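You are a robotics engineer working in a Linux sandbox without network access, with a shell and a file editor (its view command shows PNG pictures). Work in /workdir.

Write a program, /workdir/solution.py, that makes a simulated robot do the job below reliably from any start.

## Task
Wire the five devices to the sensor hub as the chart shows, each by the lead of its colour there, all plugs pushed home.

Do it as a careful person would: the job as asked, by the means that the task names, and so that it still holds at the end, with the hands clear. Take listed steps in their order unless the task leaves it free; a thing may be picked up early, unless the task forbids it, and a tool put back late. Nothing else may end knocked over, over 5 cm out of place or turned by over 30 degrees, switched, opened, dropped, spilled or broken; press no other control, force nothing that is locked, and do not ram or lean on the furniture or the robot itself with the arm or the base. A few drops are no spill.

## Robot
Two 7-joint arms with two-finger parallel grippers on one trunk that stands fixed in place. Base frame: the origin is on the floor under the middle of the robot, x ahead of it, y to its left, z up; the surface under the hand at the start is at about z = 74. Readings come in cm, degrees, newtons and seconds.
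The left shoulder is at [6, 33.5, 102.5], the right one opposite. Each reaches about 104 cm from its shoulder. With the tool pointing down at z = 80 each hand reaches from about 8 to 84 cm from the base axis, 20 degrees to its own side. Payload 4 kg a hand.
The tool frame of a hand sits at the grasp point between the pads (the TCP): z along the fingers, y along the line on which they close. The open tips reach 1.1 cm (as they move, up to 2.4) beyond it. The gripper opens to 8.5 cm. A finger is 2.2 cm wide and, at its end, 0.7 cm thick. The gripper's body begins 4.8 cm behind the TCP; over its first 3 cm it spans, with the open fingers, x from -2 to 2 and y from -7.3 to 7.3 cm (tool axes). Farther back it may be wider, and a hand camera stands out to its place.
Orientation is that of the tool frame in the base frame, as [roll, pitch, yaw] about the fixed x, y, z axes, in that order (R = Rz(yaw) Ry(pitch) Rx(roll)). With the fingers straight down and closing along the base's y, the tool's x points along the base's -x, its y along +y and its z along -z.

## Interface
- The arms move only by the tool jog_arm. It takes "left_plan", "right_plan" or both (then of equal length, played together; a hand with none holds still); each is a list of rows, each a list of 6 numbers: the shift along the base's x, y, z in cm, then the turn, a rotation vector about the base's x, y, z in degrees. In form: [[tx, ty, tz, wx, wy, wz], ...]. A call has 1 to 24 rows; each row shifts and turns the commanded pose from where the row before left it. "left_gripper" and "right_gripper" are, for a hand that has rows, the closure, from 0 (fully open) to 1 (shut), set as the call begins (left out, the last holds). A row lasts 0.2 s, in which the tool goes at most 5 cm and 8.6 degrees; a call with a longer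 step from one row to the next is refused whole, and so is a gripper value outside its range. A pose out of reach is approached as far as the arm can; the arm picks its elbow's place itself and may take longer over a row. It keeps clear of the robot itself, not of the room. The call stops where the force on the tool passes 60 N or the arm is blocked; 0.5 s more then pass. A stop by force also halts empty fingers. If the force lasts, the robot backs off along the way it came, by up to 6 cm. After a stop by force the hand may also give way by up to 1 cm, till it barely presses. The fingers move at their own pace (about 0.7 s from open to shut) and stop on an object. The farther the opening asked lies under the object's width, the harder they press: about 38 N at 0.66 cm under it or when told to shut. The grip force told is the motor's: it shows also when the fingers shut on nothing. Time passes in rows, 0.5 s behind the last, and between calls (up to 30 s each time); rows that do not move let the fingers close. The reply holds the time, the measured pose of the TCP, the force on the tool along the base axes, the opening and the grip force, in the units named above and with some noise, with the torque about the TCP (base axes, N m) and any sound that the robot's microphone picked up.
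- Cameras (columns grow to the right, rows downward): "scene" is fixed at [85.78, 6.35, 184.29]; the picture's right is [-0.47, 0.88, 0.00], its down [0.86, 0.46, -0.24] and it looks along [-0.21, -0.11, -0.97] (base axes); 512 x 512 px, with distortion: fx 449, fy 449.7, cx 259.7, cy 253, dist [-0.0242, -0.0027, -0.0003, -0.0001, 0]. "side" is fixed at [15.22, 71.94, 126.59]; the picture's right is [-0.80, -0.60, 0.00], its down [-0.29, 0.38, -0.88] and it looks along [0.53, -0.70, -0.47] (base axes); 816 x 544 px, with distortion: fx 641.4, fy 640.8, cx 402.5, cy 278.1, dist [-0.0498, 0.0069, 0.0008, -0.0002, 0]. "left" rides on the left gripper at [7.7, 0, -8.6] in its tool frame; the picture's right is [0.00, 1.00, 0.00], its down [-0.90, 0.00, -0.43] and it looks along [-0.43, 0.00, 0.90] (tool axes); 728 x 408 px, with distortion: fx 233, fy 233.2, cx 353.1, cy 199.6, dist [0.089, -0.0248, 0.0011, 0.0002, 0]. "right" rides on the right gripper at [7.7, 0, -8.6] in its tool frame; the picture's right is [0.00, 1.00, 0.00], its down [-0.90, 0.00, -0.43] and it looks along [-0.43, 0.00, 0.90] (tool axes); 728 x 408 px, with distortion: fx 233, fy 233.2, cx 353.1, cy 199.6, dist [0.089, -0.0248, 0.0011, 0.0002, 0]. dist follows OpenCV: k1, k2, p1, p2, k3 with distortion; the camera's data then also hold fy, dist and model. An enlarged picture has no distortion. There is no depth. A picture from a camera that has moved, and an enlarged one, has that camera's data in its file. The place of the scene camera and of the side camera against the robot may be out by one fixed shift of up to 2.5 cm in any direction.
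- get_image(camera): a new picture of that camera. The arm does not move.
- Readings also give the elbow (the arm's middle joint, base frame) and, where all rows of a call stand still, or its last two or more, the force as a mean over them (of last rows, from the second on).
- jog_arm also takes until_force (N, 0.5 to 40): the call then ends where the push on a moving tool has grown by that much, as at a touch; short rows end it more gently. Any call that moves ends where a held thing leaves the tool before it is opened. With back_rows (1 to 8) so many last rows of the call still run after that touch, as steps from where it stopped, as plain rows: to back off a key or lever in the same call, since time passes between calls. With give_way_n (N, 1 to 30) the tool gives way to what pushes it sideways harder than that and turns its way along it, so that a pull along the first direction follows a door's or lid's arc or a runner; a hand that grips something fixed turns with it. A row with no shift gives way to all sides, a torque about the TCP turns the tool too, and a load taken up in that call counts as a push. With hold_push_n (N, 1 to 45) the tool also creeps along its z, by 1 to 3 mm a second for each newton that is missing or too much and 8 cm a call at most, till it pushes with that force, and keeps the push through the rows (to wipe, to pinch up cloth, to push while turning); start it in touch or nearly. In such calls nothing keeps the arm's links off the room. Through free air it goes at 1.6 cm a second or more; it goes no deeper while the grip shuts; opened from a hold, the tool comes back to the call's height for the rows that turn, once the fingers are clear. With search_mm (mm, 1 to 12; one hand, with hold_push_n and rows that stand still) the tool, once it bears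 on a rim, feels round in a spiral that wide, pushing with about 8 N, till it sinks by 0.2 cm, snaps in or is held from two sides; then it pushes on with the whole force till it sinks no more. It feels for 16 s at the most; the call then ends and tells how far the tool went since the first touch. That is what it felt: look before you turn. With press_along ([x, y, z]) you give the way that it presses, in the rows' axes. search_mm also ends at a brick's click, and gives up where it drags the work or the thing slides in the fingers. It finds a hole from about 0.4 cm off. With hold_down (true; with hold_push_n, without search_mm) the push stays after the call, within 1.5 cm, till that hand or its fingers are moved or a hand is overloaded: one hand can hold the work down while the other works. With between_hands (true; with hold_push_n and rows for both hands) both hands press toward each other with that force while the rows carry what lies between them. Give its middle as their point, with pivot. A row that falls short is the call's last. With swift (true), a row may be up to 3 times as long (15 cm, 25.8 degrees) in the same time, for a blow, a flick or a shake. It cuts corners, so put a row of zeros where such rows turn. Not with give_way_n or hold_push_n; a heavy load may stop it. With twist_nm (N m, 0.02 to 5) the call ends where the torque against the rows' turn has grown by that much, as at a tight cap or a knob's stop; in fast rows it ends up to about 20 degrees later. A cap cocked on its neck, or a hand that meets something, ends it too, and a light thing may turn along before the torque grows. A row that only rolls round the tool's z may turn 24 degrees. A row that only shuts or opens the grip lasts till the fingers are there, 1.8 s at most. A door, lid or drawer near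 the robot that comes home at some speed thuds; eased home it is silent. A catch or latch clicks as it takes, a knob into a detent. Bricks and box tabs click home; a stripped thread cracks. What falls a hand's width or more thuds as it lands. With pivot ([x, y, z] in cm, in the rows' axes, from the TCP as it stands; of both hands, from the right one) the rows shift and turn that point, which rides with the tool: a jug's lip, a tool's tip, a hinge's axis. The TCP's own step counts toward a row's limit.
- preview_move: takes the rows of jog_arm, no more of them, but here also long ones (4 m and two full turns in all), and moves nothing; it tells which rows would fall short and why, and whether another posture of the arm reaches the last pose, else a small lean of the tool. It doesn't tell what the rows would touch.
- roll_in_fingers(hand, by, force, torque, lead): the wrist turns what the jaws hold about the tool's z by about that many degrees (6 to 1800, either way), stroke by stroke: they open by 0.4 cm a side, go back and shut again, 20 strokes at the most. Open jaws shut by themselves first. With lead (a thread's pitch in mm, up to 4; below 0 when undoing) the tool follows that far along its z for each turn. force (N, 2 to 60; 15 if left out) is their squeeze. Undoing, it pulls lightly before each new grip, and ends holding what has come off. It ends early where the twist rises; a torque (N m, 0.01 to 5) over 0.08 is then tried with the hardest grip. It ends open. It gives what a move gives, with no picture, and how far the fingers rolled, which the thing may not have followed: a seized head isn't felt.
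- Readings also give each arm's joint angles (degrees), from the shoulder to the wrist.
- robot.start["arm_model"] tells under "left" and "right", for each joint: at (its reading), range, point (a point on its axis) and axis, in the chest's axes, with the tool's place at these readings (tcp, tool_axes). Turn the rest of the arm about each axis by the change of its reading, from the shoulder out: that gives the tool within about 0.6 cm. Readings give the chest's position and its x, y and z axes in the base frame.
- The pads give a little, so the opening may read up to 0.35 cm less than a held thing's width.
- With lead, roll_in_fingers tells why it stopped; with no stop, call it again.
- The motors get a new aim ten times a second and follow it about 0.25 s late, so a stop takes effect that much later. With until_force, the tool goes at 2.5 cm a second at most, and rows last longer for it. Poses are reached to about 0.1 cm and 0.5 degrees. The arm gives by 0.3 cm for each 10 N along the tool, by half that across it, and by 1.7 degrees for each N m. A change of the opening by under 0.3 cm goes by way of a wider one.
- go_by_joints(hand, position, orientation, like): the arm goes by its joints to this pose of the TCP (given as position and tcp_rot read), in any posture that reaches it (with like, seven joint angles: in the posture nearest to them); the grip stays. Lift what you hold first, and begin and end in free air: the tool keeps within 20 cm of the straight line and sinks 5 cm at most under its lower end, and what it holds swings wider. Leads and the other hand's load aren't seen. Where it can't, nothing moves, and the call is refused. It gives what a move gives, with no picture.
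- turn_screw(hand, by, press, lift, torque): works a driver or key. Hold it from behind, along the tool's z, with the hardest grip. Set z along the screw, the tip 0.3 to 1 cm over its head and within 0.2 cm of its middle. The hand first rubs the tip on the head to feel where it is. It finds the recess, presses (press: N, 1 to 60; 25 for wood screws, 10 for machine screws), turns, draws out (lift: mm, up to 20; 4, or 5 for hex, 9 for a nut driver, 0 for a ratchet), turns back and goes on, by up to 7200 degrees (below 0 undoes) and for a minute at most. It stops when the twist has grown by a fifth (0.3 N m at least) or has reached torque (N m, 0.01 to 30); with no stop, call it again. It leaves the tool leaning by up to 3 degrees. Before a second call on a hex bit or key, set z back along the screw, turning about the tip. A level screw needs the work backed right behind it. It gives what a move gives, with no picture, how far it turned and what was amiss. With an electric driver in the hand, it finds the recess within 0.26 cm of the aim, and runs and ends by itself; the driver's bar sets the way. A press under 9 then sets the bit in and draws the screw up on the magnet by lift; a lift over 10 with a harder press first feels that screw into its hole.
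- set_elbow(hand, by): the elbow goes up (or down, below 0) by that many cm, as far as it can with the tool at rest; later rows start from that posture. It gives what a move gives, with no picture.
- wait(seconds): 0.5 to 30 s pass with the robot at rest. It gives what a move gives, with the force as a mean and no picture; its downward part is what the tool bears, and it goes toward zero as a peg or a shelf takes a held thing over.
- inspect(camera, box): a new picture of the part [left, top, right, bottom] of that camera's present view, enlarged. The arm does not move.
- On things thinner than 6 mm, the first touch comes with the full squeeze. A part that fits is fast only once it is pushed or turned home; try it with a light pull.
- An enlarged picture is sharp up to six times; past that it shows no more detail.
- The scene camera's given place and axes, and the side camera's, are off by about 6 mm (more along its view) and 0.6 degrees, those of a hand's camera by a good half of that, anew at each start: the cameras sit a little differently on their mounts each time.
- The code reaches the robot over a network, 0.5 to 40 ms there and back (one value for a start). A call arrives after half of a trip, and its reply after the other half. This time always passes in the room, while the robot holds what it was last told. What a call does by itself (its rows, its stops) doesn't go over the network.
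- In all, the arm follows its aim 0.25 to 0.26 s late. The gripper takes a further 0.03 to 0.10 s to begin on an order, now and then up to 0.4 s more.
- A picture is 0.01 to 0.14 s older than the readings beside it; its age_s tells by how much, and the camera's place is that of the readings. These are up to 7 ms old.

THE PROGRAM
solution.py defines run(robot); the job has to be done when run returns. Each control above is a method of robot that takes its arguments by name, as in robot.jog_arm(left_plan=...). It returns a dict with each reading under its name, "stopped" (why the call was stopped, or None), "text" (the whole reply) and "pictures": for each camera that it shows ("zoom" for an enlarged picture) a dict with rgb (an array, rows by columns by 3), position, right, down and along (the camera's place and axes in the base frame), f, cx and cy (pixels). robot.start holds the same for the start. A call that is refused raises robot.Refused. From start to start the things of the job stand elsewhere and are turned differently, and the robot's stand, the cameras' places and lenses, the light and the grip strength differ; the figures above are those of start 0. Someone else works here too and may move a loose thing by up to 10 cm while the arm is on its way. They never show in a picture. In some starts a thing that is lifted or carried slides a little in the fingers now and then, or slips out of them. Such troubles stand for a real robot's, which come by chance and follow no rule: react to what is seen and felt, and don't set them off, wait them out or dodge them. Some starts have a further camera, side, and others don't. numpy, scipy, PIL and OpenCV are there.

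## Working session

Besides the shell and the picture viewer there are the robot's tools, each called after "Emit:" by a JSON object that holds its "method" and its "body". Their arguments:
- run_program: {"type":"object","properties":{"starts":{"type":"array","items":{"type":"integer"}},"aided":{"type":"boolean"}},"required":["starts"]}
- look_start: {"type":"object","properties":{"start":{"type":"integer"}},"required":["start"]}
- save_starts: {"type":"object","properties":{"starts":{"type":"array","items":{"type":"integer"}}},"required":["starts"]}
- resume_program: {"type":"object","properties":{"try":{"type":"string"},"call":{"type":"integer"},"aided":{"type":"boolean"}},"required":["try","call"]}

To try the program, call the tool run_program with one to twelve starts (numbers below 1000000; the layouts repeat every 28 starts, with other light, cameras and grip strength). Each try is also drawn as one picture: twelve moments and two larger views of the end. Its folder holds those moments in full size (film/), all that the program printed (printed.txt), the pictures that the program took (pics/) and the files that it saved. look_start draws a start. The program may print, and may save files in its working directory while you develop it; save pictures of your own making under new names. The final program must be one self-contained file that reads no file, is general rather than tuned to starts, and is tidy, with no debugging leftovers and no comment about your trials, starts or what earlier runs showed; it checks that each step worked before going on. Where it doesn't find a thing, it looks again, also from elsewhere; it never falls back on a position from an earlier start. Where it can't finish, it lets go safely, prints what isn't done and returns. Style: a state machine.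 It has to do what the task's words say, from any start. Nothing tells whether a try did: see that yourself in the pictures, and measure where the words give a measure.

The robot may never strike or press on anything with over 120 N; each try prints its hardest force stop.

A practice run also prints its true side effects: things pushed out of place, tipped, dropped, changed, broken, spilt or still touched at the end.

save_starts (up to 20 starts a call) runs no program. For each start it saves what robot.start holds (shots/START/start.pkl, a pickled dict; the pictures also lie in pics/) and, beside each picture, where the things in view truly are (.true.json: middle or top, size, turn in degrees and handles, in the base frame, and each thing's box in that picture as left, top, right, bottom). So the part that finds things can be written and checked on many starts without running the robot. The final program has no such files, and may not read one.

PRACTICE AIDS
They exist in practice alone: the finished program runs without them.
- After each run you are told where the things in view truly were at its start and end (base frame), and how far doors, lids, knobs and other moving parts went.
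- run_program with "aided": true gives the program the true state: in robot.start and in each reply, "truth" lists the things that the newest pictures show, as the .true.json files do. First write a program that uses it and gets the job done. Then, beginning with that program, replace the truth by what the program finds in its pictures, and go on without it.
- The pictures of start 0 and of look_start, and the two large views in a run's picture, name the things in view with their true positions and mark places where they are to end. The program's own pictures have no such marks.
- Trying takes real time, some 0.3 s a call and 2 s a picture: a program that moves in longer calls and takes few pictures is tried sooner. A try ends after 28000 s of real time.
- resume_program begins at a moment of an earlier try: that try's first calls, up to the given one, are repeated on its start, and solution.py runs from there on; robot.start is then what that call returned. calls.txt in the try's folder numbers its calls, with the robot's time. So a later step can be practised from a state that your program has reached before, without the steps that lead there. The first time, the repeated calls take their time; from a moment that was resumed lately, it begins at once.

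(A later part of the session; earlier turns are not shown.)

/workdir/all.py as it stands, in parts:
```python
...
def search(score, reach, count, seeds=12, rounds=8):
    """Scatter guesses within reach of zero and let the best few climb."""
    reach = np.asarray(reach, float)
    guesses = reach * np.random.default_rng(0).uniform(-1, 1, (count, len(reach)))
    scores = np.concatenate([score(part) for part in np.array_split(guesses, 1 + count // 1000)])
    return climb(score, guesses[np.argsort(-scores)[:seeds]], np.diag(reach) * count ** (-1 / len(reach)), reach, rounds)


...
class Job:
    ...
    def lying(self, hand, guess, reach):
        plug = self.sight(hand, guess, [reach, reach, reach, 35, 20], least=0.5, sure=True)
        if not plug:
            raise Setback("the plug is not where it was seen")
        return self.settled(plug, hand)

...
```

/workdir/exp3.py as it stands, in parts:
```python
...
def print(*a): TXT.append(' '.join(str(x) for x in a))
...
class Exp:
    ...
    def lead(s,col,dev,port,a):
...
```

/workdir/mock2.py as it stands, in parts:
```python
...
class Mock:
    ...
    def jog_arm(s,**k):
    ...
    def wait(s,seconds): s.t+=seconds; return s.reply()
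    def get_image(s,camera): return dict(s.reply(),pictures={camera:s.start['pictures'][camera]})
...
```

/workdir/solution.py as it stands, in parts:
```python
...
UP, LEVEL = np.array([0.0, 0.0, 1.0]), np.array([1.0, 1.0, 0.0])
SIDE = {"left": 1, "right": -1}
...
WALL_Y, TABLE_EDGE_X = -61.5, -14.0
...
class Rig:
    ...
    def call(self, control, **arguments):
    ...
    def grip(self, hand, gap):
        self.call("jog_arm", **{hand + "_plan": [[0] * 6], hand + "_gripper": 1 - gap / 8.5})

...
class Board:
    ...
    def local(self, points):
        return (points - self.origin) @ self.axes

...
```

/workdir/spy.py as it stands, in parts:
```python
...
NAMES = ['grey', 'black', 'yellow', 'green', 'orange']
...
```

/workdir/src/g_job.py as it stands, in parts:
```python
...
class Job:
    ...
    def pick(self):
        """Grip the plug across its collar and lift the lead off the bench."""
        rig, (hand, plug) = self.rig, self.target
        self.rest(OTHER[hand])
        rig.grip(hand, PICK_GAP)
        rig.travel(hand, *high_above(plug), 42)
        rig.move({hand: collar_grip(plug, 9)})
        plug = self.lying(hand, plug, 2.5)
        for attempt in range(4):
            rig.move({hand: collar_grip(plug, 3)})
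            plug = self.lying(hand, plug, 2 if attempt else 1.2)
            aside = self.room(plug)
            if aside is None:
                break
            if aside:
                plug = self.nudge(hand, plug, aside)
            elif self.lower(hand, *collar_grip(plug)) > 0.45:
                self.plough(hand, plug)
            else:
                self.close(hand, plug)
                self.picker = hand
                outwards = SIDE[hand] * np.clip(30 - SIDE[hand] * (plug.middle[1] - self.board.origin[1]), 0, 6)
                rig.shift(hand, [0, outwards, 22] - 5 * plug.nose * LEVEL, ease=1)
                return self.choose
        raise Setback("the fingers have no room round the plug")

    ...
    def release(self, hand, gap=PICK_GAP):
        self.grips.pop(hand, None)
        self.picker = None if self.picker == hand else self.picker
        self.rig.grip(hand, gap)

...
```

```bash
cd /workdir && cat lg.sh; bash lg.sh 031_start24 245 310 | cut -c1-260; echo ------; bash lg.sh 031_start25 295 325 | cut -c1-260
```

```text
#!/bin/bash
# lg.sh RUN from to [width]
awk -v a="$2" -v b="$3" '{n=$1+0} n>=a&&n<=b{p=1} n>b{p=0} p' runs/$1/log.txt | sed 's/>sight:[0-9]*//; s/ cpu.*//; s/ q \[.*\] ey [-0-9]*//; s/  */ /g' | cut -c1-${4:-170}
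 245 fit plug_in:1040>insert:1336 l black score 0.71 col black at [67.92 12.55 83.91] nose [-0. 0. -1.] moved [ 0.08 -0.04 -0.04] err [ 0.12 -0.05 0.01]
 held tip [2.43 0. 4.69] nose [ 0.57 -0. 0.82]
246 jog 391.7 plug_in:1040>insert:1338 L [67.22, 12.82, 86.02] op 1.47 F [0, 0, 1] 
247 jog 393.4 plug_in:1040>insert:1340 L [67.34, 12.84, 84.94] op 1.47 F [-1, 1, 6] 
 depth 0.76
 depth 0.76
248 jog 395.1 plug_in:1040>insert:1342 L [67.39, 12.81, 84.42] op 1.47 F [-3, 2, 21] heard: snap
 depth 1.28
249 jog 396.5 plug_in:1044>release:1229 L [67.38, 12.82, 84.4] op 2.59 F [0, 0, -1] 
250 jog 397.8 plug_in:1046 L [64.44, 14.77, 87.98] op 2.59 F [0, 0, 0] 
251 jog 399.1 plug_in:1047 L [62.07, 16.54, 99.08] op 2.59 F [0, 0, -1] 
252 jog 401.3 plug_in:1049 L [61.82, 32.44, 102.26] op 2.59 F [0, 0, 0] 
253 jog 402.2 R [57.84, -3.48, 98.36] op 3.23 F [0, 0, 1] 
254 wai 403.7 
255 jog 404.8 R [57.84, -3.48, 98.36] op 0.00 F [-1, 0, 0] 
256 jog 406.5 plug_in:1039>hover:1318 R [55.55, 10.55, 96.24] op 0.00 F [0, 1, 0] 
257 jog 408.0 plug_in:1040>insert:1329 R [53.98, 10.19, 85.71] op 0.00 F [0, 0, 0] 
!!! plug_in: the plug has left the right hand
258 wai 409.0 recover:1117 
259 jog 410.1 recover:1120>release:1229 R [54.0, 10.18, 85.75] op 2.77 F [0, 0, 0] 
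260 jog 411.2 recover:1123>withdraw:1242 R [51.25, 9.67, 89.91] op 2.77 F [0, 0, 0] 
261 jog 412.6 recover:1123>withdraw:1243 R [51.23, 9.68, 98.98] op 2.77 F [0, 0, 0] 
262 jog 415.1 unplug:1056>rest:1232 R [59.87, -27.41, 102.19] op 2.77 F [0, 0, -1] 
263 jog 417.3 unplug:1058 L [63.35, 15.59, 99.62] op 3.01 F [-1, 1, -1] 
264 jog 418.6 unplug:1059>approach:1313 L [64.43, 15.01, 88.99] op 3.01 F [1, 0, 0] 
 265 fit unplug:1060 l black score 0.58 col black at [68.01 12.42 82.07] nose [-0.01 0. -1. ] moved [ 0.18 -0.12 0.06] err [ 0.11 -0.08 0.07]
266 jog 421.4 unplug:1063>approach:1313 L [67.18, 12.92, 84.18] op 3.01 F [-1, -1, 0] 
267 jog 422.3 unplug:1064>close:1221 L [67.21, 12.96, 84.2] op 1.51 F [1, 1, 1] 
268 jog 424.2 unplug:1066 L [67.27, 12.92, 88.23] op 0.00 F [-1, 0, 0] heard: pop
!!! choose: a plug has left the fingers
269 wai 425.2 recover:1117 
270 jog 426.3 recover:1120>release:1229 L [67.25, 12.92, 88.14] op 2.76 F [-1, 1, 0] 
271 jog 427.6 recover:1123>withdraw:1242 L [64.83, 14.57, 92.34] op 2.76 F [0, 0, 1] 
272 jog 428.8 recover:1123>withdraw:1243 L [64.86, 14.68, 99.11] op 2.76 F [1, 0, 0] 
273 jog 431.4 seek:927 L [59.85, 32.33, 102.1] op 8.46 F [0, 0, 0] 
 candidates [('l', [70.0, 14.0]), ('l', [69.0, 16.0]), ('l', [57.0, 5.0]), ('r', [67.0, -10.0]), ('r', [57.0, -8.0]), ('r', [56.0, -4.0]), ('r', [59.0, -7.0]), ('r', [71.
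 276 fit seek:930 l black score 0.36 col black at [69.17 15.8 76.61] nose [ 0.61 -0.71 -0.34] moved [-1.28 1.36 1.14] err [ 0.67 -0.5 0.61]
 277 fit seek:930 l black score 0.66 col black at [68.42 16.41 76.09] nose [-0.7 0.69 -0.2 ] moved [-0.46 0.21 0.62] err [-0.08 0.11 0.09]
 room None
 278 fit seek:930 l black score 0.39 col black at [56.54 4.92 78.3 ] nose [ 0.06 -0.95 -0.32] moved [-0.2 0.38 -0.16] err [-11.96 -11.38 2.3 ]
 279 fit seek:930 r black score 0.35 col black at [67.24 -9. 75.91] nose [ 0.94 0. -0.33] moved [0.33 1.16 0.44] err [ 2.64 1.4 -1.59]
 280 fit seek:930 r black score 0.44 col black at [57.01 -7.7 74.87] nose [-0.91 -0.23 0.34] moved [ 0.38 0.44 -1.35] err [-7.59 2.7 -2.63]
281 jog 440.9 seek:927 L [57.81, 14.64, 102.24] op 8.46 F [-1, 0, -1] 
 candidates [('r', [69.0, -39.0]), ('l', [56.0, 12.0]), ('l', [69.0, 46.0]), ('l', [58.0, 9.0]), ('l', [68.0, 40.0]), ('r', [65.0, -9.0]), ('r', [58.0, 0.0]), ('r', [68.0
 284 fit seek:930 r black score 0.50 col black at [ 69.15 -40.6 73.8 ] nose [ 0.48 -0.86 -0.16] moved [ 0.56 -1.73 -0.92] err [ 4.55 -30.2 -3.7 ]
 285 fit seek:930 l black score 0.40 col black at [57.28 12.64 78.51] nose [-0.99 -0.01 -0.13] moved [1.1 0.25 0.04] err [-11.22 -3.66 2.51]
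 286 fit seek:930 l black score 0.45 col black at [69.26 46.58 73.77] nose [-0.4 -0.9 0.14] moved [ 0. 0.24 -0.95] err [ 0.76 30.28 -2.23]
 287 fit seek:930 l black score 0.46 col black at [58.1 10.11 78.26] nose [-0.41 0.85 0.34] moved [-0.23 1.13 -0.21] err [-10.4 -6.19 2.26]
 288 fit seek:930 l black score 0.35 col black at [68.42 38.95 75.22] nose [-0.47 -0.82 0.34] moved [-0.03 -1.19 0.5 ] err [-0.08 22.65 -0.78]
289 jog 450.0 seek:927 L [63.93, 32.62, 104.35] op 8.46 F [1, 1, -1] 
 candidates [('r', [67.0, -10.0]), ('l', [70.0, 14.0]), ('l', [67.0, 19.0]), ('l', [69.0, 16.0]), ('l', [71.0, 6.0]), ('r', [67.0, -9.0]), ('l', [68.0, 12.0]), ('r', [69.
 292 fit seek:930 r black score 0.37 col black at [66.98 -9.28 76.79] nose [ 0.97 0.07 -0.22] moved [0.05 0.86 1.33] err [ 2.38 1.12 -0.71]
 293 fit seek:930 l black score 0.39 col black at [70.18 14.73 74.75] nose [ 0.63 -0.7 0.34] moved [-0.3 0.3 -0.72] err [ 1.68 -1.57 -1.25]
 294 fit seek:930 l black score 0.35 col black at [66.63 18.16 76.75] nose [ 0.71 -0.7 0.07] moved [ 0.06 -0.77 1.29] err [-1.87 1.86 0.75]
 295 fit seek:930 l black score 0.66 col black at [68.46 16.39 76.03] nose [-0.7 0.68 -0.2 ] moved [-0.26 0.2 0.57] err [-0.04 0.09 0.03]
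 room None
 296 fit seek:930 l black score 0.28 col grey at [71.16 4.6 74.3 ] nose [ 0.33 -0.88 -0.34] moved [ 0.1 -1.22 -1.17] err [ 2.66 -11.7 -1.7 ]
297 jog 458.6 seek:927 L [54.72, 24.47, 98.25] op 8.46 F [0, -1, 0] 
 candidates [('r', [64.0, -46.0]), ('l', [64.0, 53.0]), ('l', [64.0, 47.0]), ('l', [64.0, 49.0]), ('r', [66.0, -50.0]), ('r', [57.0, -5.0]), ('r', [55.0, -5.0]), ('r', [5
 300 fit seek:930 r black score 0.47 col black at [ 64.24 -46.25 73.69] nose [-0.41 0.85 0.34] moved [-0.15 -0.19 -1.03] err [ -0.36 -35.85 -3.81]
 301 fit seek:930 l black score 0.39 col black at [64.37 52.86 74.39] nose [-0.48 -0.87 0.06] moved [ 0.11 0.32 -0.33] err [-4.13 36.56 -1.61]
 302 fit seek:930 l black score 0.34 col black at [64.15 46.94 73.63] nose [-0.47 -0.81 0.34] moved [ 0.49 -0.2 -1.09] err [-4.35 30.64 -2.37]
 303 fit seek:930 l black score 0.30 col black at [63.02 49.31 75.77] nose [-0.11 -0.98 -0.13] moved [-1.04 0.17 1.06] err [-5.48 33.01 -0.23]
 304 fit seek:930 r black score 0.48 col black at [ 67.29 -52.07 73.78] nose [ 0.46 -0.83 -0.31] moved [ 1.31 -2.01 -0.93] err [ 2.69 -41.67 -3.72]
!!! seek: no plug of the lead was found within reach
305 wai 467.2 recover:1117 
306 jog 468.6 seek:927 L [59.97, 32.51, 102.25] op 8.46 F [-1, 0, 0] 
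 candidates [('r', [56.0, -4.0]), ('r', [59.0, -7.0]), ('r', [58.0, 0.0]), ('r', [71.0, -57.0]), ('l', [57.0, 5.0]), ('r', [57.0, -8.0]), ('r', [59.0, -1.0]), ('r', [65.0
 309 fit seek:930 r black score 0.37 col black at [56.61 -4.83 79.74] nose [ 0.4 0.91 -0.07] moved [ 0.42 -1.07 1.27] err [-7.99 5.57 2.24]
 310 fit seek:930 r black score 0.40 col black at [58.19 -7.4 79.78] nose [-0.05 0.99 0.12] moved [-0.32 -0.58 1.31] err [-6.41 3. 2.28]
------
 295 fit seek:930 r grey score 0.35 col grey at [ 58.27 -23.87 74.6 ] nose [ 0.08 -0.96 -0.27] moved [-0.93 -0.62 -0.86] err [17.37 6.13 -0.1 ]
 296 fit seek:930 r grey score 0.68 col grey at [ 40.77 -30.11 74.33] nose [-1. -0.01 0.04] moved [ 0.11 -0.45 -0.38] err [-0.13 -0.11 -0.37]
 room 0
297 jog 454.4 pick:942>rest:1232 L [55.05, 27.52, 102.36] op 8.52 F [0, 1, 0] 
298 jog 455.6 pick:943 R [52.83, -14.48, 102.33] op 3.18 F [0, -1, 0] 
299 go_ 462.5 pick:944 R [44.96, -29.93, 101.03] op 3.18 F [0, 0, 0] 
300 jog 464.1 pick:945 R [39.32, -30.05, 85.42] op 3.18 F [-1, 0, 0] 
 301 fit pick:946>lying:1171 r grey score 0.65 col grey at [ 41. -29.96 74.98] nose [-1. -0.03 -0.04] moved [ 0.18 -0.05 0.27] err [0.1 0.04 0.28]
302 jog 466.3 pick:948 R [39.26, -30.02, 79.38] op 3.18 F [1, -1, 0] 
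 303 fit pick:949>lying:1171 r grey score 0.60 col grey at [ 41.01 -29.96 74.94] nose [-1. -0.03 -0.04] moved [ 0.09 -0. 0.23] err [0.11 0.04 0.24]
 room 0
304 jog 468.2 pick:955>lower:1268 R [39.25, -29.96, 78.21] op 3.18 F [0, 0, 0] 
305 jog 469.9 pick:955>lower:1269 R [39.26, -29.93, 76.56] op 3.18 F [0, 0, 0] 
306 jog 471.1 pick:958>close:1221 R [39.26, -29.94, 76.57] op 1.72 F [-1, 0, 1] 
307 jog 473.2 pick:961 R [44.18, -32.49, 98.76] op 1.72 F [-1, 0, 0] 
308 jog 474.3 R [44.18, -32.49, 98.75] op 3.23 F [0, 0, 1] 
309 wai 475.8 
310 jog 476.9 R [44.17, -32.49, 98.75] op 0.00 F [1, 0, 1] 
!!! pick: fault: dropped
311 wai 477.9 recover:1117 heard: thud, thud
312 jog 479.1 recover:1120>release:1229 R [44.17, -32.49, 98.75] op 2.82 F [0, 0, 0] 
313 jog 483.8 seek:927 L [55.04, 27.52, 102.27] op 8.52 F [-1, 0, 1] 
 candidates [('l', [63.0, 21.0]), ('l', [66.0, 1.0]), ('l', [60.0, 5.0]), ('l', [56.0, -0.0]), ('r', [66.0, -8.0]), ('r', [61.0, -26.0]), ('l', [61.0, 2.0]), ('l', [65.0,
 316 fit seek:930 l grey score 0.34 col grey at [63.34 20.37 76.83] nose [ 0.27 -0.94 0.23] moved [ 0.07 -0.18 1.37] err [12.24 55.17 76.13]
 317 fit seek:930 l grey score 0.37 col black at [65. 2.2 76.1] nose [ 0.78 -0.52 -0.34] moved [-0.57 1.04 0.64] err [13.9 37. 75.4]
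 318 fit seek:930 l grey score 0.36 col grey at [61.4 4.57 74.19] nose [-0.17 0.92 0.34] moved [ 1.5 -0.52 -1.27] err [10.3 39.37 73.49]
 319 fit seek:930 l grey score 0.35 col grey at [56.6 0.19 75.7 ] nose [-0.74 -0.67 0.01] moved [0.24 0.38 0.24] err [ 5.5 34.99 75. ]
 320 fit seek:930 r grey score 0.38 col black at [64.08 -8.62 76.62] nose [ 0.56 0.8 -0.23] moved [-1.67 -1.03 1.16] err [12.98 26.18 75.92]
321 jog 493.2 seek:927 L [52.86, 9.43, 102.1] op 8.52 F [2, 0, 0] 
 candidates [('l', [57.0, 7.0]), ('l', [59.0, 9.0]), ('r', [63.0, -45.0]), ('l', [63.0, 34.0]), ('r', [56.0, -15.0]), ('r', [59.0, -20.0]), ('l', [63.0, 36.0]), ('l', [63
 324 fit seek:930 l grey score 0.37 col grey at [57.37 6.17 74.03] nose [ 0.77 0.54 -0.34] moved [ 0.65 -0.71 -1.43] err [ 6.27 40.97 73.33]
 325 fit seek:930 l grey score 0.39 col grey at [60.27 8.13 74.07] nose [ 0.78 -0.53 -0.34] moved [ 0.8 -1.09 -1.39] err [ 9.17 42.93 73.37]
```

View /workdir/runs/031_start24/film.png

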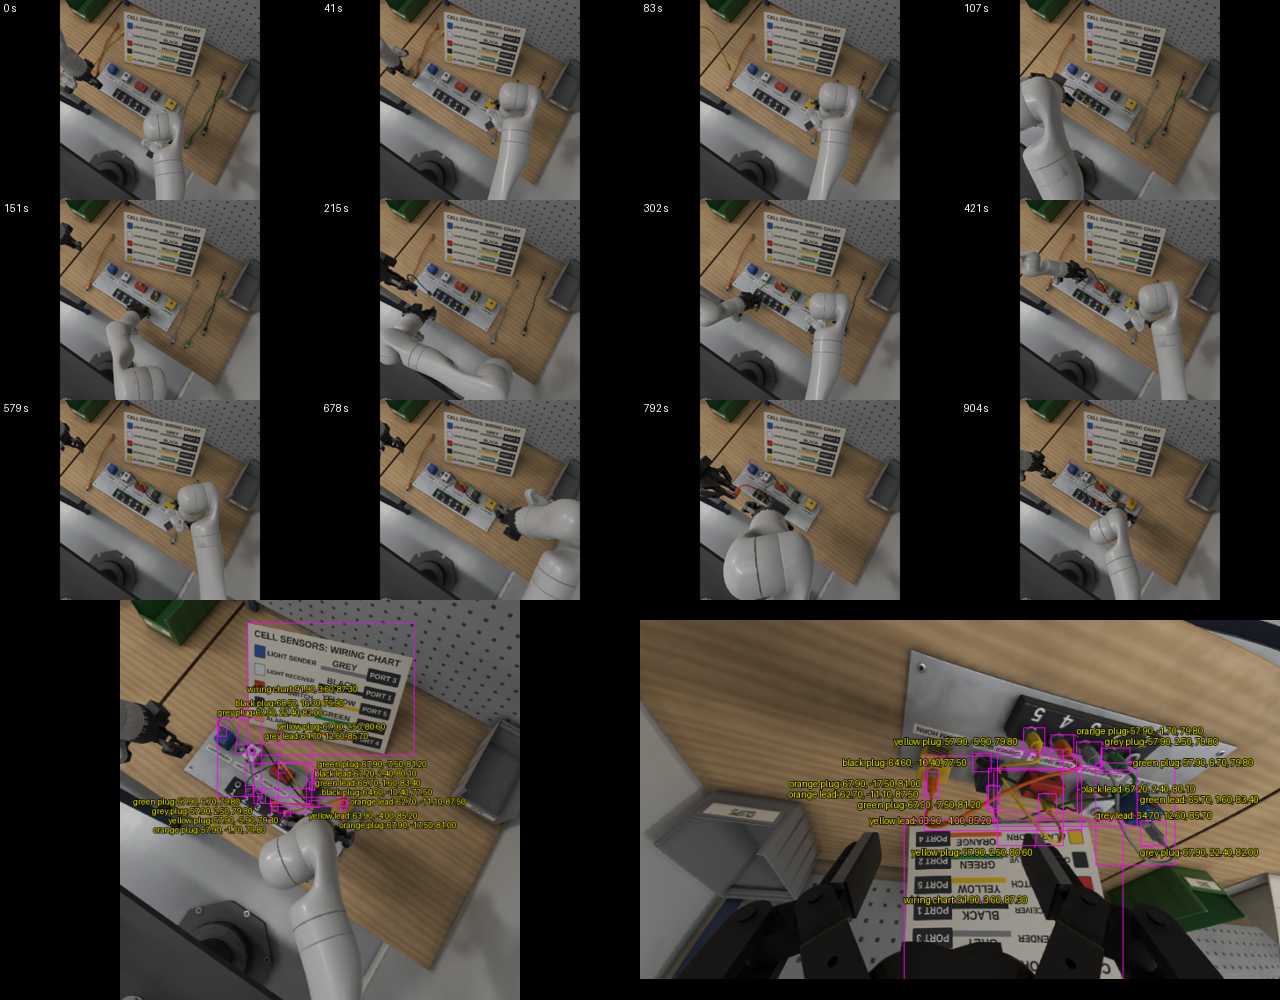

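```bash
cd /workdir && grep -l "unplug" runs/*/log.txt; for f in $(grep -l "unplug" runs/*/log.txt); do echo == $f; grep -A14 "unplug:[0-9]*>close" $f | sed 's/>sight:[0-9]*//; s/ cpu.*//; s/ q \[.*\] ey [-0-9]*//; s/  */ /g' | cut -c1-150 | grep -E "unplug|held|!!!" ; done
```

```text
runs/017_start3/log.txt
runs/019_start47/log.txt
runs/019_start51/log.txt
runs/024_start1/log.txt
runs/024_start15/log.txt
runs/024_start22/log.txt
runs/024_start27/log.txt
runs/024_start3/log.txt
runs/025_start13/log.txt
runs/025_start14/log.txt
runs/025_start17/log.txt
runs/025_start19/log.txt
runs/025_start21/log.txt
runs/025_start23/log.txt
runs/025_start25/log.txt
runs/028_start131/log.txt
runs/029_start53/log.txt
runs/029_start54/log.txt
runs/029_start55/log.txt
runs/029_start57/log.txt
runs/029_start59/log.txt
runs/029_start60/log.txt
runs/030_start52/log.txt
runs/030_start58/log.txt
runs/031_start24/log.txt
== runs/017_start3/log.txt
370 jog 617.6 unplug:995>close:1146 R [57.25, -22.75, 83.28] op 1.46 F [0, 0, 0] 
371 jog 619.7 unplug:997 R [57.3, -22.71, 87.33] op 1.46 F [0, 0, 0] heard: pop
!!! catch: the right hand fell short of its goal
!!! catch: the right hand fell short of its goal
== runs/019_start47/log.txt
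293 jog 489.1 unplug:1017>close:1175 L [67.14, 27.75, 84.14] op 1.47 F [1, 2, 0] 
294 jog 491.0 unplug:1019 L [67.23, 27.69, 88.23] op 1.47 F [0, -1, 0] heard: pop
!!! catch: a place is out of the left hand's reach
!!! catch: a place is out of the left hand's reach
!!! catch: a place is out of the left hand's reach
== runs/019_start51/log.txt
291 jog 507.7 unplug:1017>close:1175 L [67.09, 27.74, 84.16] op 1.55 F [0, -1, 0] 
292 jog 509.7 unplug:1019 L [67.16, 27.86, 88.14] op 1.55 F [0, 0, -1] heard: pop
!!! catch: a place is out of the left hand's reach
!!! catch: a place is out of the left hand's reach
!!! catch: a place is out of the left hand's reach
== runs/024_start1/log.txt
488 jog 843.4 unplug:1019>close:1180 L [57.18, 12.74, 84.13] op 1.50 F [-1, 2, 0] 
489 jog 845.4 unplug:1021 L [57.27, 12.62, 88.21] op 1.50 F [0, 1, 1] heard: pop
606 jog 1029.3 unplug:1019>close:1180 R [56.97, -27.83, 83.08] op 1.47 F [1, -1, 0] 
607 jog 1031.2 unplug:1021 R [56.93, -27.82, 87.33] op 1.47 F [0, 0, 0] heard: pop
== runs/024_start15/log.txt
468 jog 639.8 unplug:1019>close:1180 L [62.43, 22.91, 84.5] op 1.52 F [-2, -2, 1] 
469 jog 641.7 unplug:1021 L [62.52, 23.1, 88.37] op 1.52 F [1, 1, 1] heard: pop
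== runs/024_start22/log.txt
432 jog 596.8 unplug:1019>close:1180 L [67.47, 7.83, 84.0] op 1.54 F [-1, -2, -1] 
433 jog 598.7 unplug:1021 L [67.67, 8.0, 88.1] op 1.54 F [0, 0, 1] heard: pop
566 jog 807.1 unplug:1019>close:1180 L [67.38, 17.71, 84.08] op 1.49 F [0, -2, 0] 
567 jog 809.1 unplug:1021 L [67.29, 17.68, 88.11] op 1.49 F [0, 0, 0] heard: pop
== runs/024_start27/log.txt
90 jog 135.2 unplug:1019>close:1180 L [52.27, 12.87, 82.66] op 1.72 F [1, 2, 0] 
91 jog 137.1 unplug:1021 L [52.26, 12.81, 86.75] op 1.72 F [1, 0, 0] heard: pop
714 jog 1215.1 unplug:1019>close:1180 R [52.22, -7.75, 83.1] op 1.47 F [0, 0, 0] 
715 jog 1217.1 unplug:1021 R [52.21, -7.79, 87.19] op 1.47 F [1, 0, 0] heard: pop
== runs/024_start3/log.txt
180 jog 269.9 unplug:1019>close:1180 R [57.09, -13.0, 83.15] op 1.61 F [-2, 1, 1] 
181 jog 271.8 unplug:1021 R [57.03, -12.97, 87.19] op 1.52 F [1, 0, 0] heard: pop
378 jog 574.6 unplug:1019>close:1180 L [57.54, 7.79, 83.97] op 1.46 F [-1, -2, 1] 
379 jog 576.6 unplug:1021 L [57.6, 7.74, 88.03] op 1.46 F [0, -1, 0] heard: pop
452 jog 695.2 unplug:1019>close:1180 L [57.26, 7.91, 83.88] op 1.51 F [1, 0, 1] 
453 jog 697.1 unplug:1021 L [57.15, 8.01, 88.18] op 1.51 F [0, 0, 0] heard: pop
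== runs/025_start13/log.txt
159 jog 251.3 unplug:1035>close:1193 R [62.3, -2.92, 83.33] op 1.68 F [4, -2, 0] 
160 jog 253.3 unplug:1037 R [62.08, -2.91, 87.38] op 1.53 F [-1, 0, -1] heard: pop
435 jog 679.4 unplug:1035>close:1193 L [62.32, 17.85, 84.12] op 1.49 F [1, 3, 1] 
436 jog 681.4 unplug:1037 L [62.31, 17.9, 88.11] op 1.49 F [1, 0, 0] heard: pop
== runs/025_start14/log.txt
181 jog 290.0 unplug:1035>close:1193 R [57.34, -7.86, 83.29] op 1.66 F [0, -2, 1] 
182 jog 292.0 unplug:1037 R [57.34, -7.82, 87.29] op 1.66 F [0, 0, 0] heard: pop
== runs/025_start17/log.txt
160 jog 247.6 unplug:1035>close:1193 R [57.28, -8.04, 83.51] op 1.69 F [-2, 2, 0] 
161 jog 249.6 unplug:1037 R [57.4, -8.21, 87.43] op 1.69 F [0, 0, -1] heard: pop
== runs/025_start19/log.txt
429 jog 700.0 unplug:1035>close:1193 R [67.35, -12.72, 83.06] op 1.49 F [0, 2, 0] 
430 jog 701.9 unplug:1037 R [67.28, -12.84, 87.13] op 1.49 F [0, 0, 1] heard: pop
483 jog 782.7 unplug:1035>close:1193 R [67.02, -12.79, 83.16] op 1.46 F [0, -1, 3] 
484 jog 784.6 unplug:1037 R [67.15, -12.55, 87.25] op 1.46 F [-1, 0, -1] heard: pop
== runs/025_start21/log.txt
183 jog 297.2 unplug:1035>close:1193 R [57.16, -12.75, 83.6] op 1.76 F [-3, 1, 4] 
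184 jog 299.2 unplug:1037 R [57.39, -13.0, 87.45] op 1.76 F [0, 0, 1] heard: pop
668 jog 963.7 unplug:1035>close:1193 L [57.0, 17.79, 84.24] op 1.46 F [0, 0, -1] 
669 jog 965.7 unplug:1037 L [57.06, 17.94, 88.21] op 1.46 F [0, -1, 0] heard: pop
== runs/025_start23/log.txt
161 jog 252.6 unplug:1035>close:1193 R [67.3, -2.98, 83.46] op 1.64 F [-2, 2, 0] 
162 jog 254.5 unplug:1037 R [67.4, -3.12, 87.45] op 1.61 F [-1, 0, -2] heard: pop
== runs/025_start25/log.txt
154 jog 239.8 unplug:1035>close:1193 R [61.91, -12.99, 83.6] op 1.59 F [-6, 0, 4] 
155 jog 241.7 unplug:1037 R [62.25, -13.08, 87.75] op 1.53 F [0, 0, -1] heard: pop
380 jog 584.1 unplug:1035>close:1193 L [62.35, 17.7, 83.91] op 1.50 F [0, -1, 0] 
381 jog 586.0 unplug:1037 L [62.44, 17.71, 87.94] op 1.56 F [0, 0, 0] heard: pop
== runs/028_start131/log.txt
300 jog 466.3 unplug:1035>close:1191 L [67.0, 27.88, 84.09] op 1.51 F [0, 1, 0] 
301 jog 468.2 unplug:1037 L [67.05, 27.88, 88.27] op 1.45 F [0, 0, -1] heard: pop
== runs/029_start53/log.txt
391 jog 622.1 unplug:1035>close:1192 L [61.91, 17.89, 84.12] op 1.53 F [0, -3, 1] 
392 jog 624.1 unplug:1037 L [61.99, 17.96, 88.18] op 1.53 F [0, 0, 0] heard: pop
== runs/029_start54/log.txt
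444 jog 711.0 unplug:1035>close:1192 R [57.23, -12.76, 83.13] op 1.53 F [1, 0, 0] 
445 jog 713.0 unplug:1037 R [57.16, -12.72, 87.13] op 1.53 F [-1, 0, -1] heard: pop
== runs/029_start55/log.txt
89 jog 131.3 unplug:1035>close:1192 L [52.18, 12.98, 82.64] op 1.74 F [1, 0, 1] 
90 jog 133.3 unplug:1037 L [52.18, 12.96, 86.68] op 1.74 F [1, 0, 0] heard: pop
== runs/029_start57/log.txt
387 jog 656.2 unplug:1035>close:1192 L [57.29, 12.74, 83.96] op 1.47 F [0, -3, 0] 
388 jog 658.2 unplug:1037 L [57.33, 12.87, 88.0] op 1.47 F [1, 0, 1] heard: pop
== runs/029_start59/log.txt
91 jog 134.4 unplug:1035>close:1192 L [57.34, -2.04, 83.03] op 1.75 F [0, -1, 2] 
92 jog 136.4 unplug:1037 L [57.4, -2.14, 87.03] op 1.71 F [0, 0, 0] heard: pop
!!! catch: the right hand fell short of its goal
== runs/029_start60/log.txt
387 jog 587.5 unplug:1035>close:1192 L [67.25, 27.78, 84.25] op 1.50 F [0, -2, 1] 
388 jog 589.4 unplug:1037 L [67.22, 28.08, 88.16] op 1.50 F [0, 0, 0] heard: pop
== runs/030_start52/log.txt
87 jog 131.1 unplug:1064>close:1221 L [67.34, 2.95, 82.84] op 1.71 F [0, -1, 1] 
88 jog 133.0 unplug:1066 L [67.28, 3.08, 86.81] op 1.71 F [0, 0, 0] heard: pop
== runs/030_start58/log.txt
96 jog 141.8 unplug:1064>close:1221 L [62.1, 8.0, 82.96] op 1.72 F [1, 1, 1] 
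97 jog 143.7 unplug:1066 L [62.27, 7.87, 87.05] op 1.72 F [0, 0, 0] heard: pop
== runs/031_start24/log.txt
267 jog 422.3 unplug:1064>close:1221 L [67.21, 12.96, 84.2] op 1.51 F [1, 1, 1] 
268 jog 424.2 unplug:1066 L [67.27, 12.92, 88.23] op 0.00 F [-1, 0, 0] heard: pop
!!! choose: a plug has left the fingers
```

```bash
cd /workdir && grep -B1 -H "held thing left" runs/*/log.txt | sed 's/>sight:[0-9]*//; s/ cpu.*//; s/ q \[.*\] ey [-0-9]*//; s/  */ /g' | cut -c1-210 | tail -40
```

```text
--
runs/025_start17/log.txt-284 wai 435.8 recover:1088 
runs/025_start17/log.txt:285 jog 438.1 plug_in:1007 L [56.12, 13.85, 98.12] op 1.49 F [1, -1, -1] stopped in row 7 (right hand): the held thing left the tool; the commanded pose is now the heard: thud
runs/025_start17/log.txt:!!! plug_in: a move was stopped: stopped in row 7 (right hand): the held thing left the tool; the commanded pose is now the measured one
--
runs/025_start20/log.txt-264 wai 411.8 recover:1088 
runs/025_start20/log.txt:265 jog 412.9 plug_in:1007 L [61.55, 15.1, 98.7] op 1.52 F [0, 0, 0] stopped in row 2 (right hand): the held thing left the tool; the commanded pose is now the heard: thud
runs/025_start20/log.txt:!!! plug_in: a move was stopped: stopped in row 2 (right hand): the held thing left the tool; the commanded pose is now the measured one
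--
runs/025_start20/log.txt-301 jog 463.8 lay_down:1046>release:1201 L [63.57, 15.3, 92.78] op 3.15 F [0, 0, 0] 
runs/025_start20/log.txt:302 jog 465.9 lay_down:1053 R [52.93, -3.57, 111.46] op 0.00 F [0, 0, 0] stopped in row 8 (right hand): the held thing left the tool; the commanded pose is now the heard: thud
runs/025_start20/log.txt:!!! lay_down: a move was stopped: stopped in row 8 (right hand): the held thing left the tool; the commanded pose is now the measured one
--
runs/025_start24/log.txt-62 jog 106.7 pick:934>close:1193 L [59.23, 37.02, 76.41] op 1.71 F [0, 0, 0] 
runs/025_start24/log.txt:63 jog 108.7 pick:937 L [63.48, 36.66, 95.48] op 0.02 F [0, 0, 3] stopped in row 7 (left hand): the held thing left the tool; the commanded pose is now the 
runs/025_start24/log.txt:!!! pick: a move was stopped: stopped in row 7 (left hand): the held thing left the tool; the commanded pose is now the measured one
--
runs/027_start114/log.txt-103 jog 157.7 pick:935>close:1191 R [52.74, -31.57, 76.4] op 1.71 F [0, 1, 5] 
runs/027_start114/log.txt:104 jog 159.7 pick:938 R [57.12, -31.07, 96.57] op 0.00 F [-1, 0, 1] stopped in row 8 (right hand): the held thing left the tool; the commanded pose is now the
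runs/027_start114/log.txt:!!! pick: a move was stopped: stopped in row 8 (right hand): the held thing left the tool; the commanded pose is now the measured one
--
runs/027_start117/log.txt- held tip [2.22 0. 4.57] nose [0.59 0. 0.81]
runs/027_start117/log.txt:192 jog 304.3 catch:998 L [53.07, 12.31, 104.91] op 1.57 F [-1, 0, 0] stopped in row 6 (right hand): the held thing left the tool; the commanded pose is now the
runs/027_start117/log.txt:!!! catch: a move was stopped: stopped in row 6 (right hand): the held thing left the tool; the commanded pose is now the measured one
--
runs/028_start124/log.txt-168 jog 263.3 pick:935>close:1191 R [55.92, -42.97, 76.46] op 1.74 F [0, 1, 0] 
runs/028_start124/log.txt:169 jog 265.9 pick:938 R [60.89, -43.06, 98.39] op 0.01 F [0, 0, 0] stopped in row 8 (right hand): the held thing left the tool; the commanded pose is now the heard: thud
runs/028_start124/log.txt:!!! pick: a move was stopped: stopped in row 8 (right hand): the held thing left the tool; the commanded pose is now the measured one
--
runs/029_start55/log.txt-223 jog 387.4 pick:935>close:1192 R [45.16, -17.09, 76.57] op 1.61 F [0, 0, 0] 
runs/029_start55/log.txt:224 jog 389.6 pick:938 R [49.85, -17.33, 97.75] op 0.00 F [0, 0, 0] stopped in row 8 (right hand): the held thing left the tool; the commanded pose is now the
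runs/029_start55/log.txt:!!! pick: a move was stopped: stopped in row 8 (right hand): the held thing left the tool; the commanded pose is now the measured one
--
runs/029_start59/log.txt-491 jog 821.1 pick:935>close:1192 L [55.97, 38.4, 76.45] op 1.73 F [-1, 0, 1] 
runs/029_start59/log.txt:492 jog 823.3 pick:938 L [60.73, 37.43, 98.45] op 0.00 F [-1, 0, 0] stopped in row 8 (left hand): the held thing left the tool; the commanded pose is now the heard: thud
runs/029_start59/log.txt:!!! pick: a move was stopped: stopped in row 8 (left hand): the held thing left the tool; the commanded pose is now the measured one
--
runs/031_start25/log.txt-33 jog 44.9 pick:958>close:1221 L [46.58, 24.88, 76.43] op 1.74 F [0, 0, 0] 
runs/031_start25/log.txt:34 jog 46.9 pick:961 L [51.05, 27.01, 95.72] op 0.00 F [0, 0, 2] stopped in row 8 (left hand): the held thing left the tool; the commanded pose is now the 
runs/031_start25/log.txt:!!! pick: a move was stopped: stopped in row 8 (left hand): the held thing left the tool; the commanded pose is now the measured one
```

```bash
cd /workdir; sed -n '304,309p' runs/031_start25/calls.txt | cut -c1-250
cat > edge.py <<'EOF'
import numpy as np
def run(robot):
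    shift = np.array(SHIFT, float)
    n = int(np.ceil(np.linalg.norm(shift) / 4.5))
    w = np.convolve(np.ones(n), np.ones(2)); w /= w.sum()
    r = robot.jog_arm(right_plan=[[*(k * shift), 0, 0, 0] for k in w] + [[0] * 6])
    print(r['right_position'], r['right_opening'], r['stopped'])
    robot.jog_arm(right_plan=[[0] * 6], right_gripper=0.62)
    robot.wait(seconds=2)
    r = robot.get_image(camera='right')
    T = r['truth']; T = T['things'] if isinstance(T, dict) else T
    print([t['centre'] for t in T if t['name'] == 'grey plug'])
EOF
(cat edge.py; echo "SHIFT = [12, -2.5, 22]") > solution.py
```

```text
304 468.2 s jog_arm
305 469.9 s jog_arm
306 471.1 s jog_arm
307 473.2 s jog_arm
308 474.3 s jog_arm
309 475.8 s wait
```

Emit:
{"method": "resume_program", "body": {"try": "031_start25", "call": 306, "aided": true}}

```text
start 25: the program ran to its end; ended at 476 s after 4 calls; force stops 0; side effects: none; picture: runs/032_start25/film.png
truly, at the start (base frame, cm): grey lead middle [65.0, -31.9, 74.5]; grey plug middle [47.7, -30.4, 74.7], turned 128.0 degrees; grey plug middle [82.3, -33.4, 74.7], turned -68.0 degrees; black lead middle [74.8, -45.1, 74.3]; black plug middle [57.5, -46.4, 74.7], turned -162.0 degrees; black plug middle [92.2, -43.7, 74.7], turned -162.0 degrees; yellow lead middle [65.6, 24.2, 74.3]; yellow plug middle [48.2, 24.9, 74.7], turned -170.0 degrees; yellow plug middle [83.0, 23.4, 74.7], turned -161.0 degrees; green lead middle [67.3, -32.4, 74.5]; green plug middle [50.3, -35.7, 74.7], turned -84.0 degrees; green plug middle [83.7, -26.7, 74.7], turned 107.0 degrees; orange lead middle [75.7, 34.9, 74.3]; orange plug middle [58.4, 33.7, 74.7], turned -164.0 degrees; orange plug middle [93.1, 36.1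, 74.7], turned -154.0 degrees; wiring chart middle [82.4, -2.2, 87.3], turned -101.0 degrees
truly, at the end (base frame, cm): grey lead middle [62.4, -31.5, 74.3]; grey plug middle [45.0, -30.1, 74.7], turned -172.0 degrees; grey plug middle [79.6, -33.6, 74.7], turned -173.0 degrees; black lead middle [61.2, 5.3, 84.1]; black plug middle [62.9, 7.5, 82.0], turned 55.0 degrees; black plug middle [52.9, 5.9, 79.8], turned -19.0 degrees; yellow lead middle [55.0, -13.0, 75.1]; yellow plug middle [43.2, -14.9, 74.8], turned 9.0 degrees; yellow plug middle [69.7, -3.9, 74.9], turned -62.0 degrees; green lead middle [61.4, 1.8, 79.2]; green plug middle [52.9, 1.7, 79.8], turned 20.0 degrees; green plug middle [69.5, -9.5, 74.9], turned 23.0 degrees; orange lead middle [75.7, 34.9, 74.3]; orange plug middle [58.4, 33.7, 74.7], turned -164.0 degrees; orange plug middle [93.1, 36.1, 74.7], turned -154.0 degrees; wiring chart middle [82.4, -2.2, 87.3], turned -101.0 degrees
[51.15, -32.62, 98.82] 0.0 None
[[45.0, -30.1, 74.7], [79.6, -33.6, 74.7]]
```

```bash
cd /workdir && cat > t_edge.py <<'EOF'
import re, glob, numpy as np
D = []
for f in sorted(glob.glob('runs/0[23][0-9]_*/log.txt')):
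    if f[5:8] < '024': continue
    L = open(f).read().splitlines()
    b = [l for l in L if l.startswith('BOARD')]
    if not b: continue
    hx = float(re.findall(r'[-\d.]+', b[0])[0]); edge = hx - 14
    last = None; pend = None
    for i, l in enumerate(L):
        m = re.search(r'fit pick:\d+>lying.* (\w+) score .* at \[([^\]]*)\] nose \[([^\]]*)\]', l)
        if m: last = (m[1], np.array(m[2].split(), float), np.array(m[3].split(), float))
        if re.search(r'pick:\d+>close', l):
            D.append(last[1][0] - edge)
            if pend and pend[0] == last[0]:
                print(f[5:17], pend[0], 'before %.1f' % (pend[1][0] - edge), 'nose', pend[2][:2], 'after %.1f' % (last[1][0] - edge), 'dy %.1f' % (last[1][1] - pend[1][1]), pend[3])
            pend = None
        if l.startswith('!!! pick:') and ('dropped' in l or 'left the tool' in l):
            pend = (*last, 'inj' if 'dropped' in l else 'NAT')
D = np.array(D); print(len(D), np.percentile(D, [0, 1, 5, 10, 25, 50]).round(1), (D < 4).sum())
EOF
python t_edge.py
```

```text
025_start11/ black before 3.9 nose [-1.   -0.02] after 5.0 dy 4.6 inj
025_start13/ orange before 9.7 nose [-1.   -0.07] after 2.1 dy -3.4 inj
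025_start14/ grey before 15.3 nose [-1.   -0.01] after 8.0 dy -2.9 inj
025_start16/ green before 12.0 nose [-0.98 -0.21] after 11.4 dy -2.0 NAT
025_start16/ grey before 9.3 nose [-0.98 -0.18] after 2.7 dy -4.7 inj
025_start18/ black before 24.0 nose [-0.95 -0.31] after 16.4 dy 6.2 inj
025_start19/ grey before 20.9 nose [-0.99 -0.12] after 12.1 dy -4.5 inj
025_start20/ yellow before 9.8 nose [-0.99  0.15] after 0.4 dy 4.5 inj
025_start21/ yellow before 12.6 nose [-1.   -0.05] after 8.2 dy 4.8 inj
025_start23/ grey before 10.5 nose [-0.98 -0.18] after 2.7 dy -3.0 inj
025_start24/ yellow before 17.1 nose [-1.   -0.02] after 2.2 dy -4.4 NAT
025_start24/ green before 10.4 nose [-1.    0.08] after 9.6 dy 5.0 inj
025_start25/ orange before 19.3 nose [-1.   -0.07] after 12.1 dy -4.3 inj
027_start114 green before 15.3 nose [-1.   -0.05] after 15.3 dy -0.2 NAT
028_start124 black before 23.8 nose [-1.    0.02] after 22.2 dy -0.3 NAT
029_start52/ yellow before 14.8 nose [-1.   -0.04] after 8.4 dy 0.4 inj
029_start53/ yellow before 9.3 nose [-1.    0.04] after 2.5 dy 4.2 inj
029_start54/ yellow before 6.2 nose [-1.  0.] after 2.4 dy 1.4 inj
029_start55/ green before 18.1 nose [-1.   -0.03] after 18.1 dy -0.5 NAT
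029_start55/ grey before 7.0 nose [-0.98 -0.21] after 28.5 dy 2.7 inj
029_start56/ orange before 15.1 nose [-0.99 -0.13] after 7.2 dy -0.4 inj
029_start57/ black before 4.6 nose [-0.98 -0.2 ] after 5.5 dy 3.1 inj
029_start58/ grey before 14.4 nose [-1.    0.01] after 6.2 dy -0.8 inj
029_start59/ black before 13.3 nose [-1.   -0.09] after 4.8 dy 1.3 inj
029_start59/ orange before 23.8 nose [-0.98  0.21] after 23.4 dy -1.2 NAT
029_start60/ green before 6.2 nose [-1.    0.01] after 3.0 dy 0.9 inj
029_start61/ black before 18.3 nose [-0.98 -0.2 ] after 18.9 dy -3.6 inj
031_start12/ black before 23.6 nose [-1.    0.02] after 16.4 dy 0.8 inj
031_start24/ yellow before 14.6 nose [-1.   -0.04] after 8.5 dy -1.4 inj
031_start25/ yellow before 9.3 nose [-1.    0.04] after 9.4 dy 0.0 NAT
031_start26/ black before 4.9 nose [-0.96  0.29] after 4.9 dy 2.5 inj
031_start27/ yellow before 8.1 nose [-1.    0.02] after 7.8 dy -0.1 inj
031_start5/l green before 7.1 nose [-1.    0.04] after 5.0 dy -3.3 inj
364 [ 0.4  2.2  4.5  5.   8.  12.1] 12
```

```bash
cd /workdir && python - <<'EOF'
p='src/g_job.py'; s=open(p).read()
old='''                outwards = SIDE[hand] * np.clip(30 - SIDE[hand] * (plug.middle[1] - self.board.origin[1]), 0, 6)
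                rig.shift(hand, [0, outwards, 22] - 5 * plug.nose * LEVEL, ease=1)
'''
new='''                x, y, _ = self.board.local(plug.middle)
                from_edge, from_board = np.clip([TABLE_EDGE_X + 14 - x, 30 - SIDE[hand] * y], 0, [8, 6])
                rig.shift(hand, [from_edge, SIDE[hand] * from_board, 22] - 5 * plug.nose * LEVEL, ease=1)
'''
assert old in s
open(p,'w').write(s.replace(old,new))
EOF
cat > faults4.py <<'EOF'


def PREP(job, spy):
    def hand_over():
        hand, plug = job.target; edge = job.board.origin[0] - 14
        job.rig.grip(hand, 3.2); job.rig.call('wait', seconds=2); job.release(hand)
        job.rig.call('get_image', camera='scene')
        P = [t['centre'] for t in spy.truth if t['name'] == NAMES[job.lead.row] + ' plug']
        print(NAMES[job.lead.row], 'before %.1f' % (plug.middle[0] - edge), 'after', [(round(p[0] - edge, 1), round(p[1] - plug.middle[1]), round(p[2])) for p in P])
        job.lead.setbacks = 99
        return job.choose
    job.hand_over = hand_over; job.check = lambda: None; job.report = lambda: None
EOF
cat src/*.py spy.py faults4.py > solution.py && python -m py_compile solution.py
```

```text
(no output)
```

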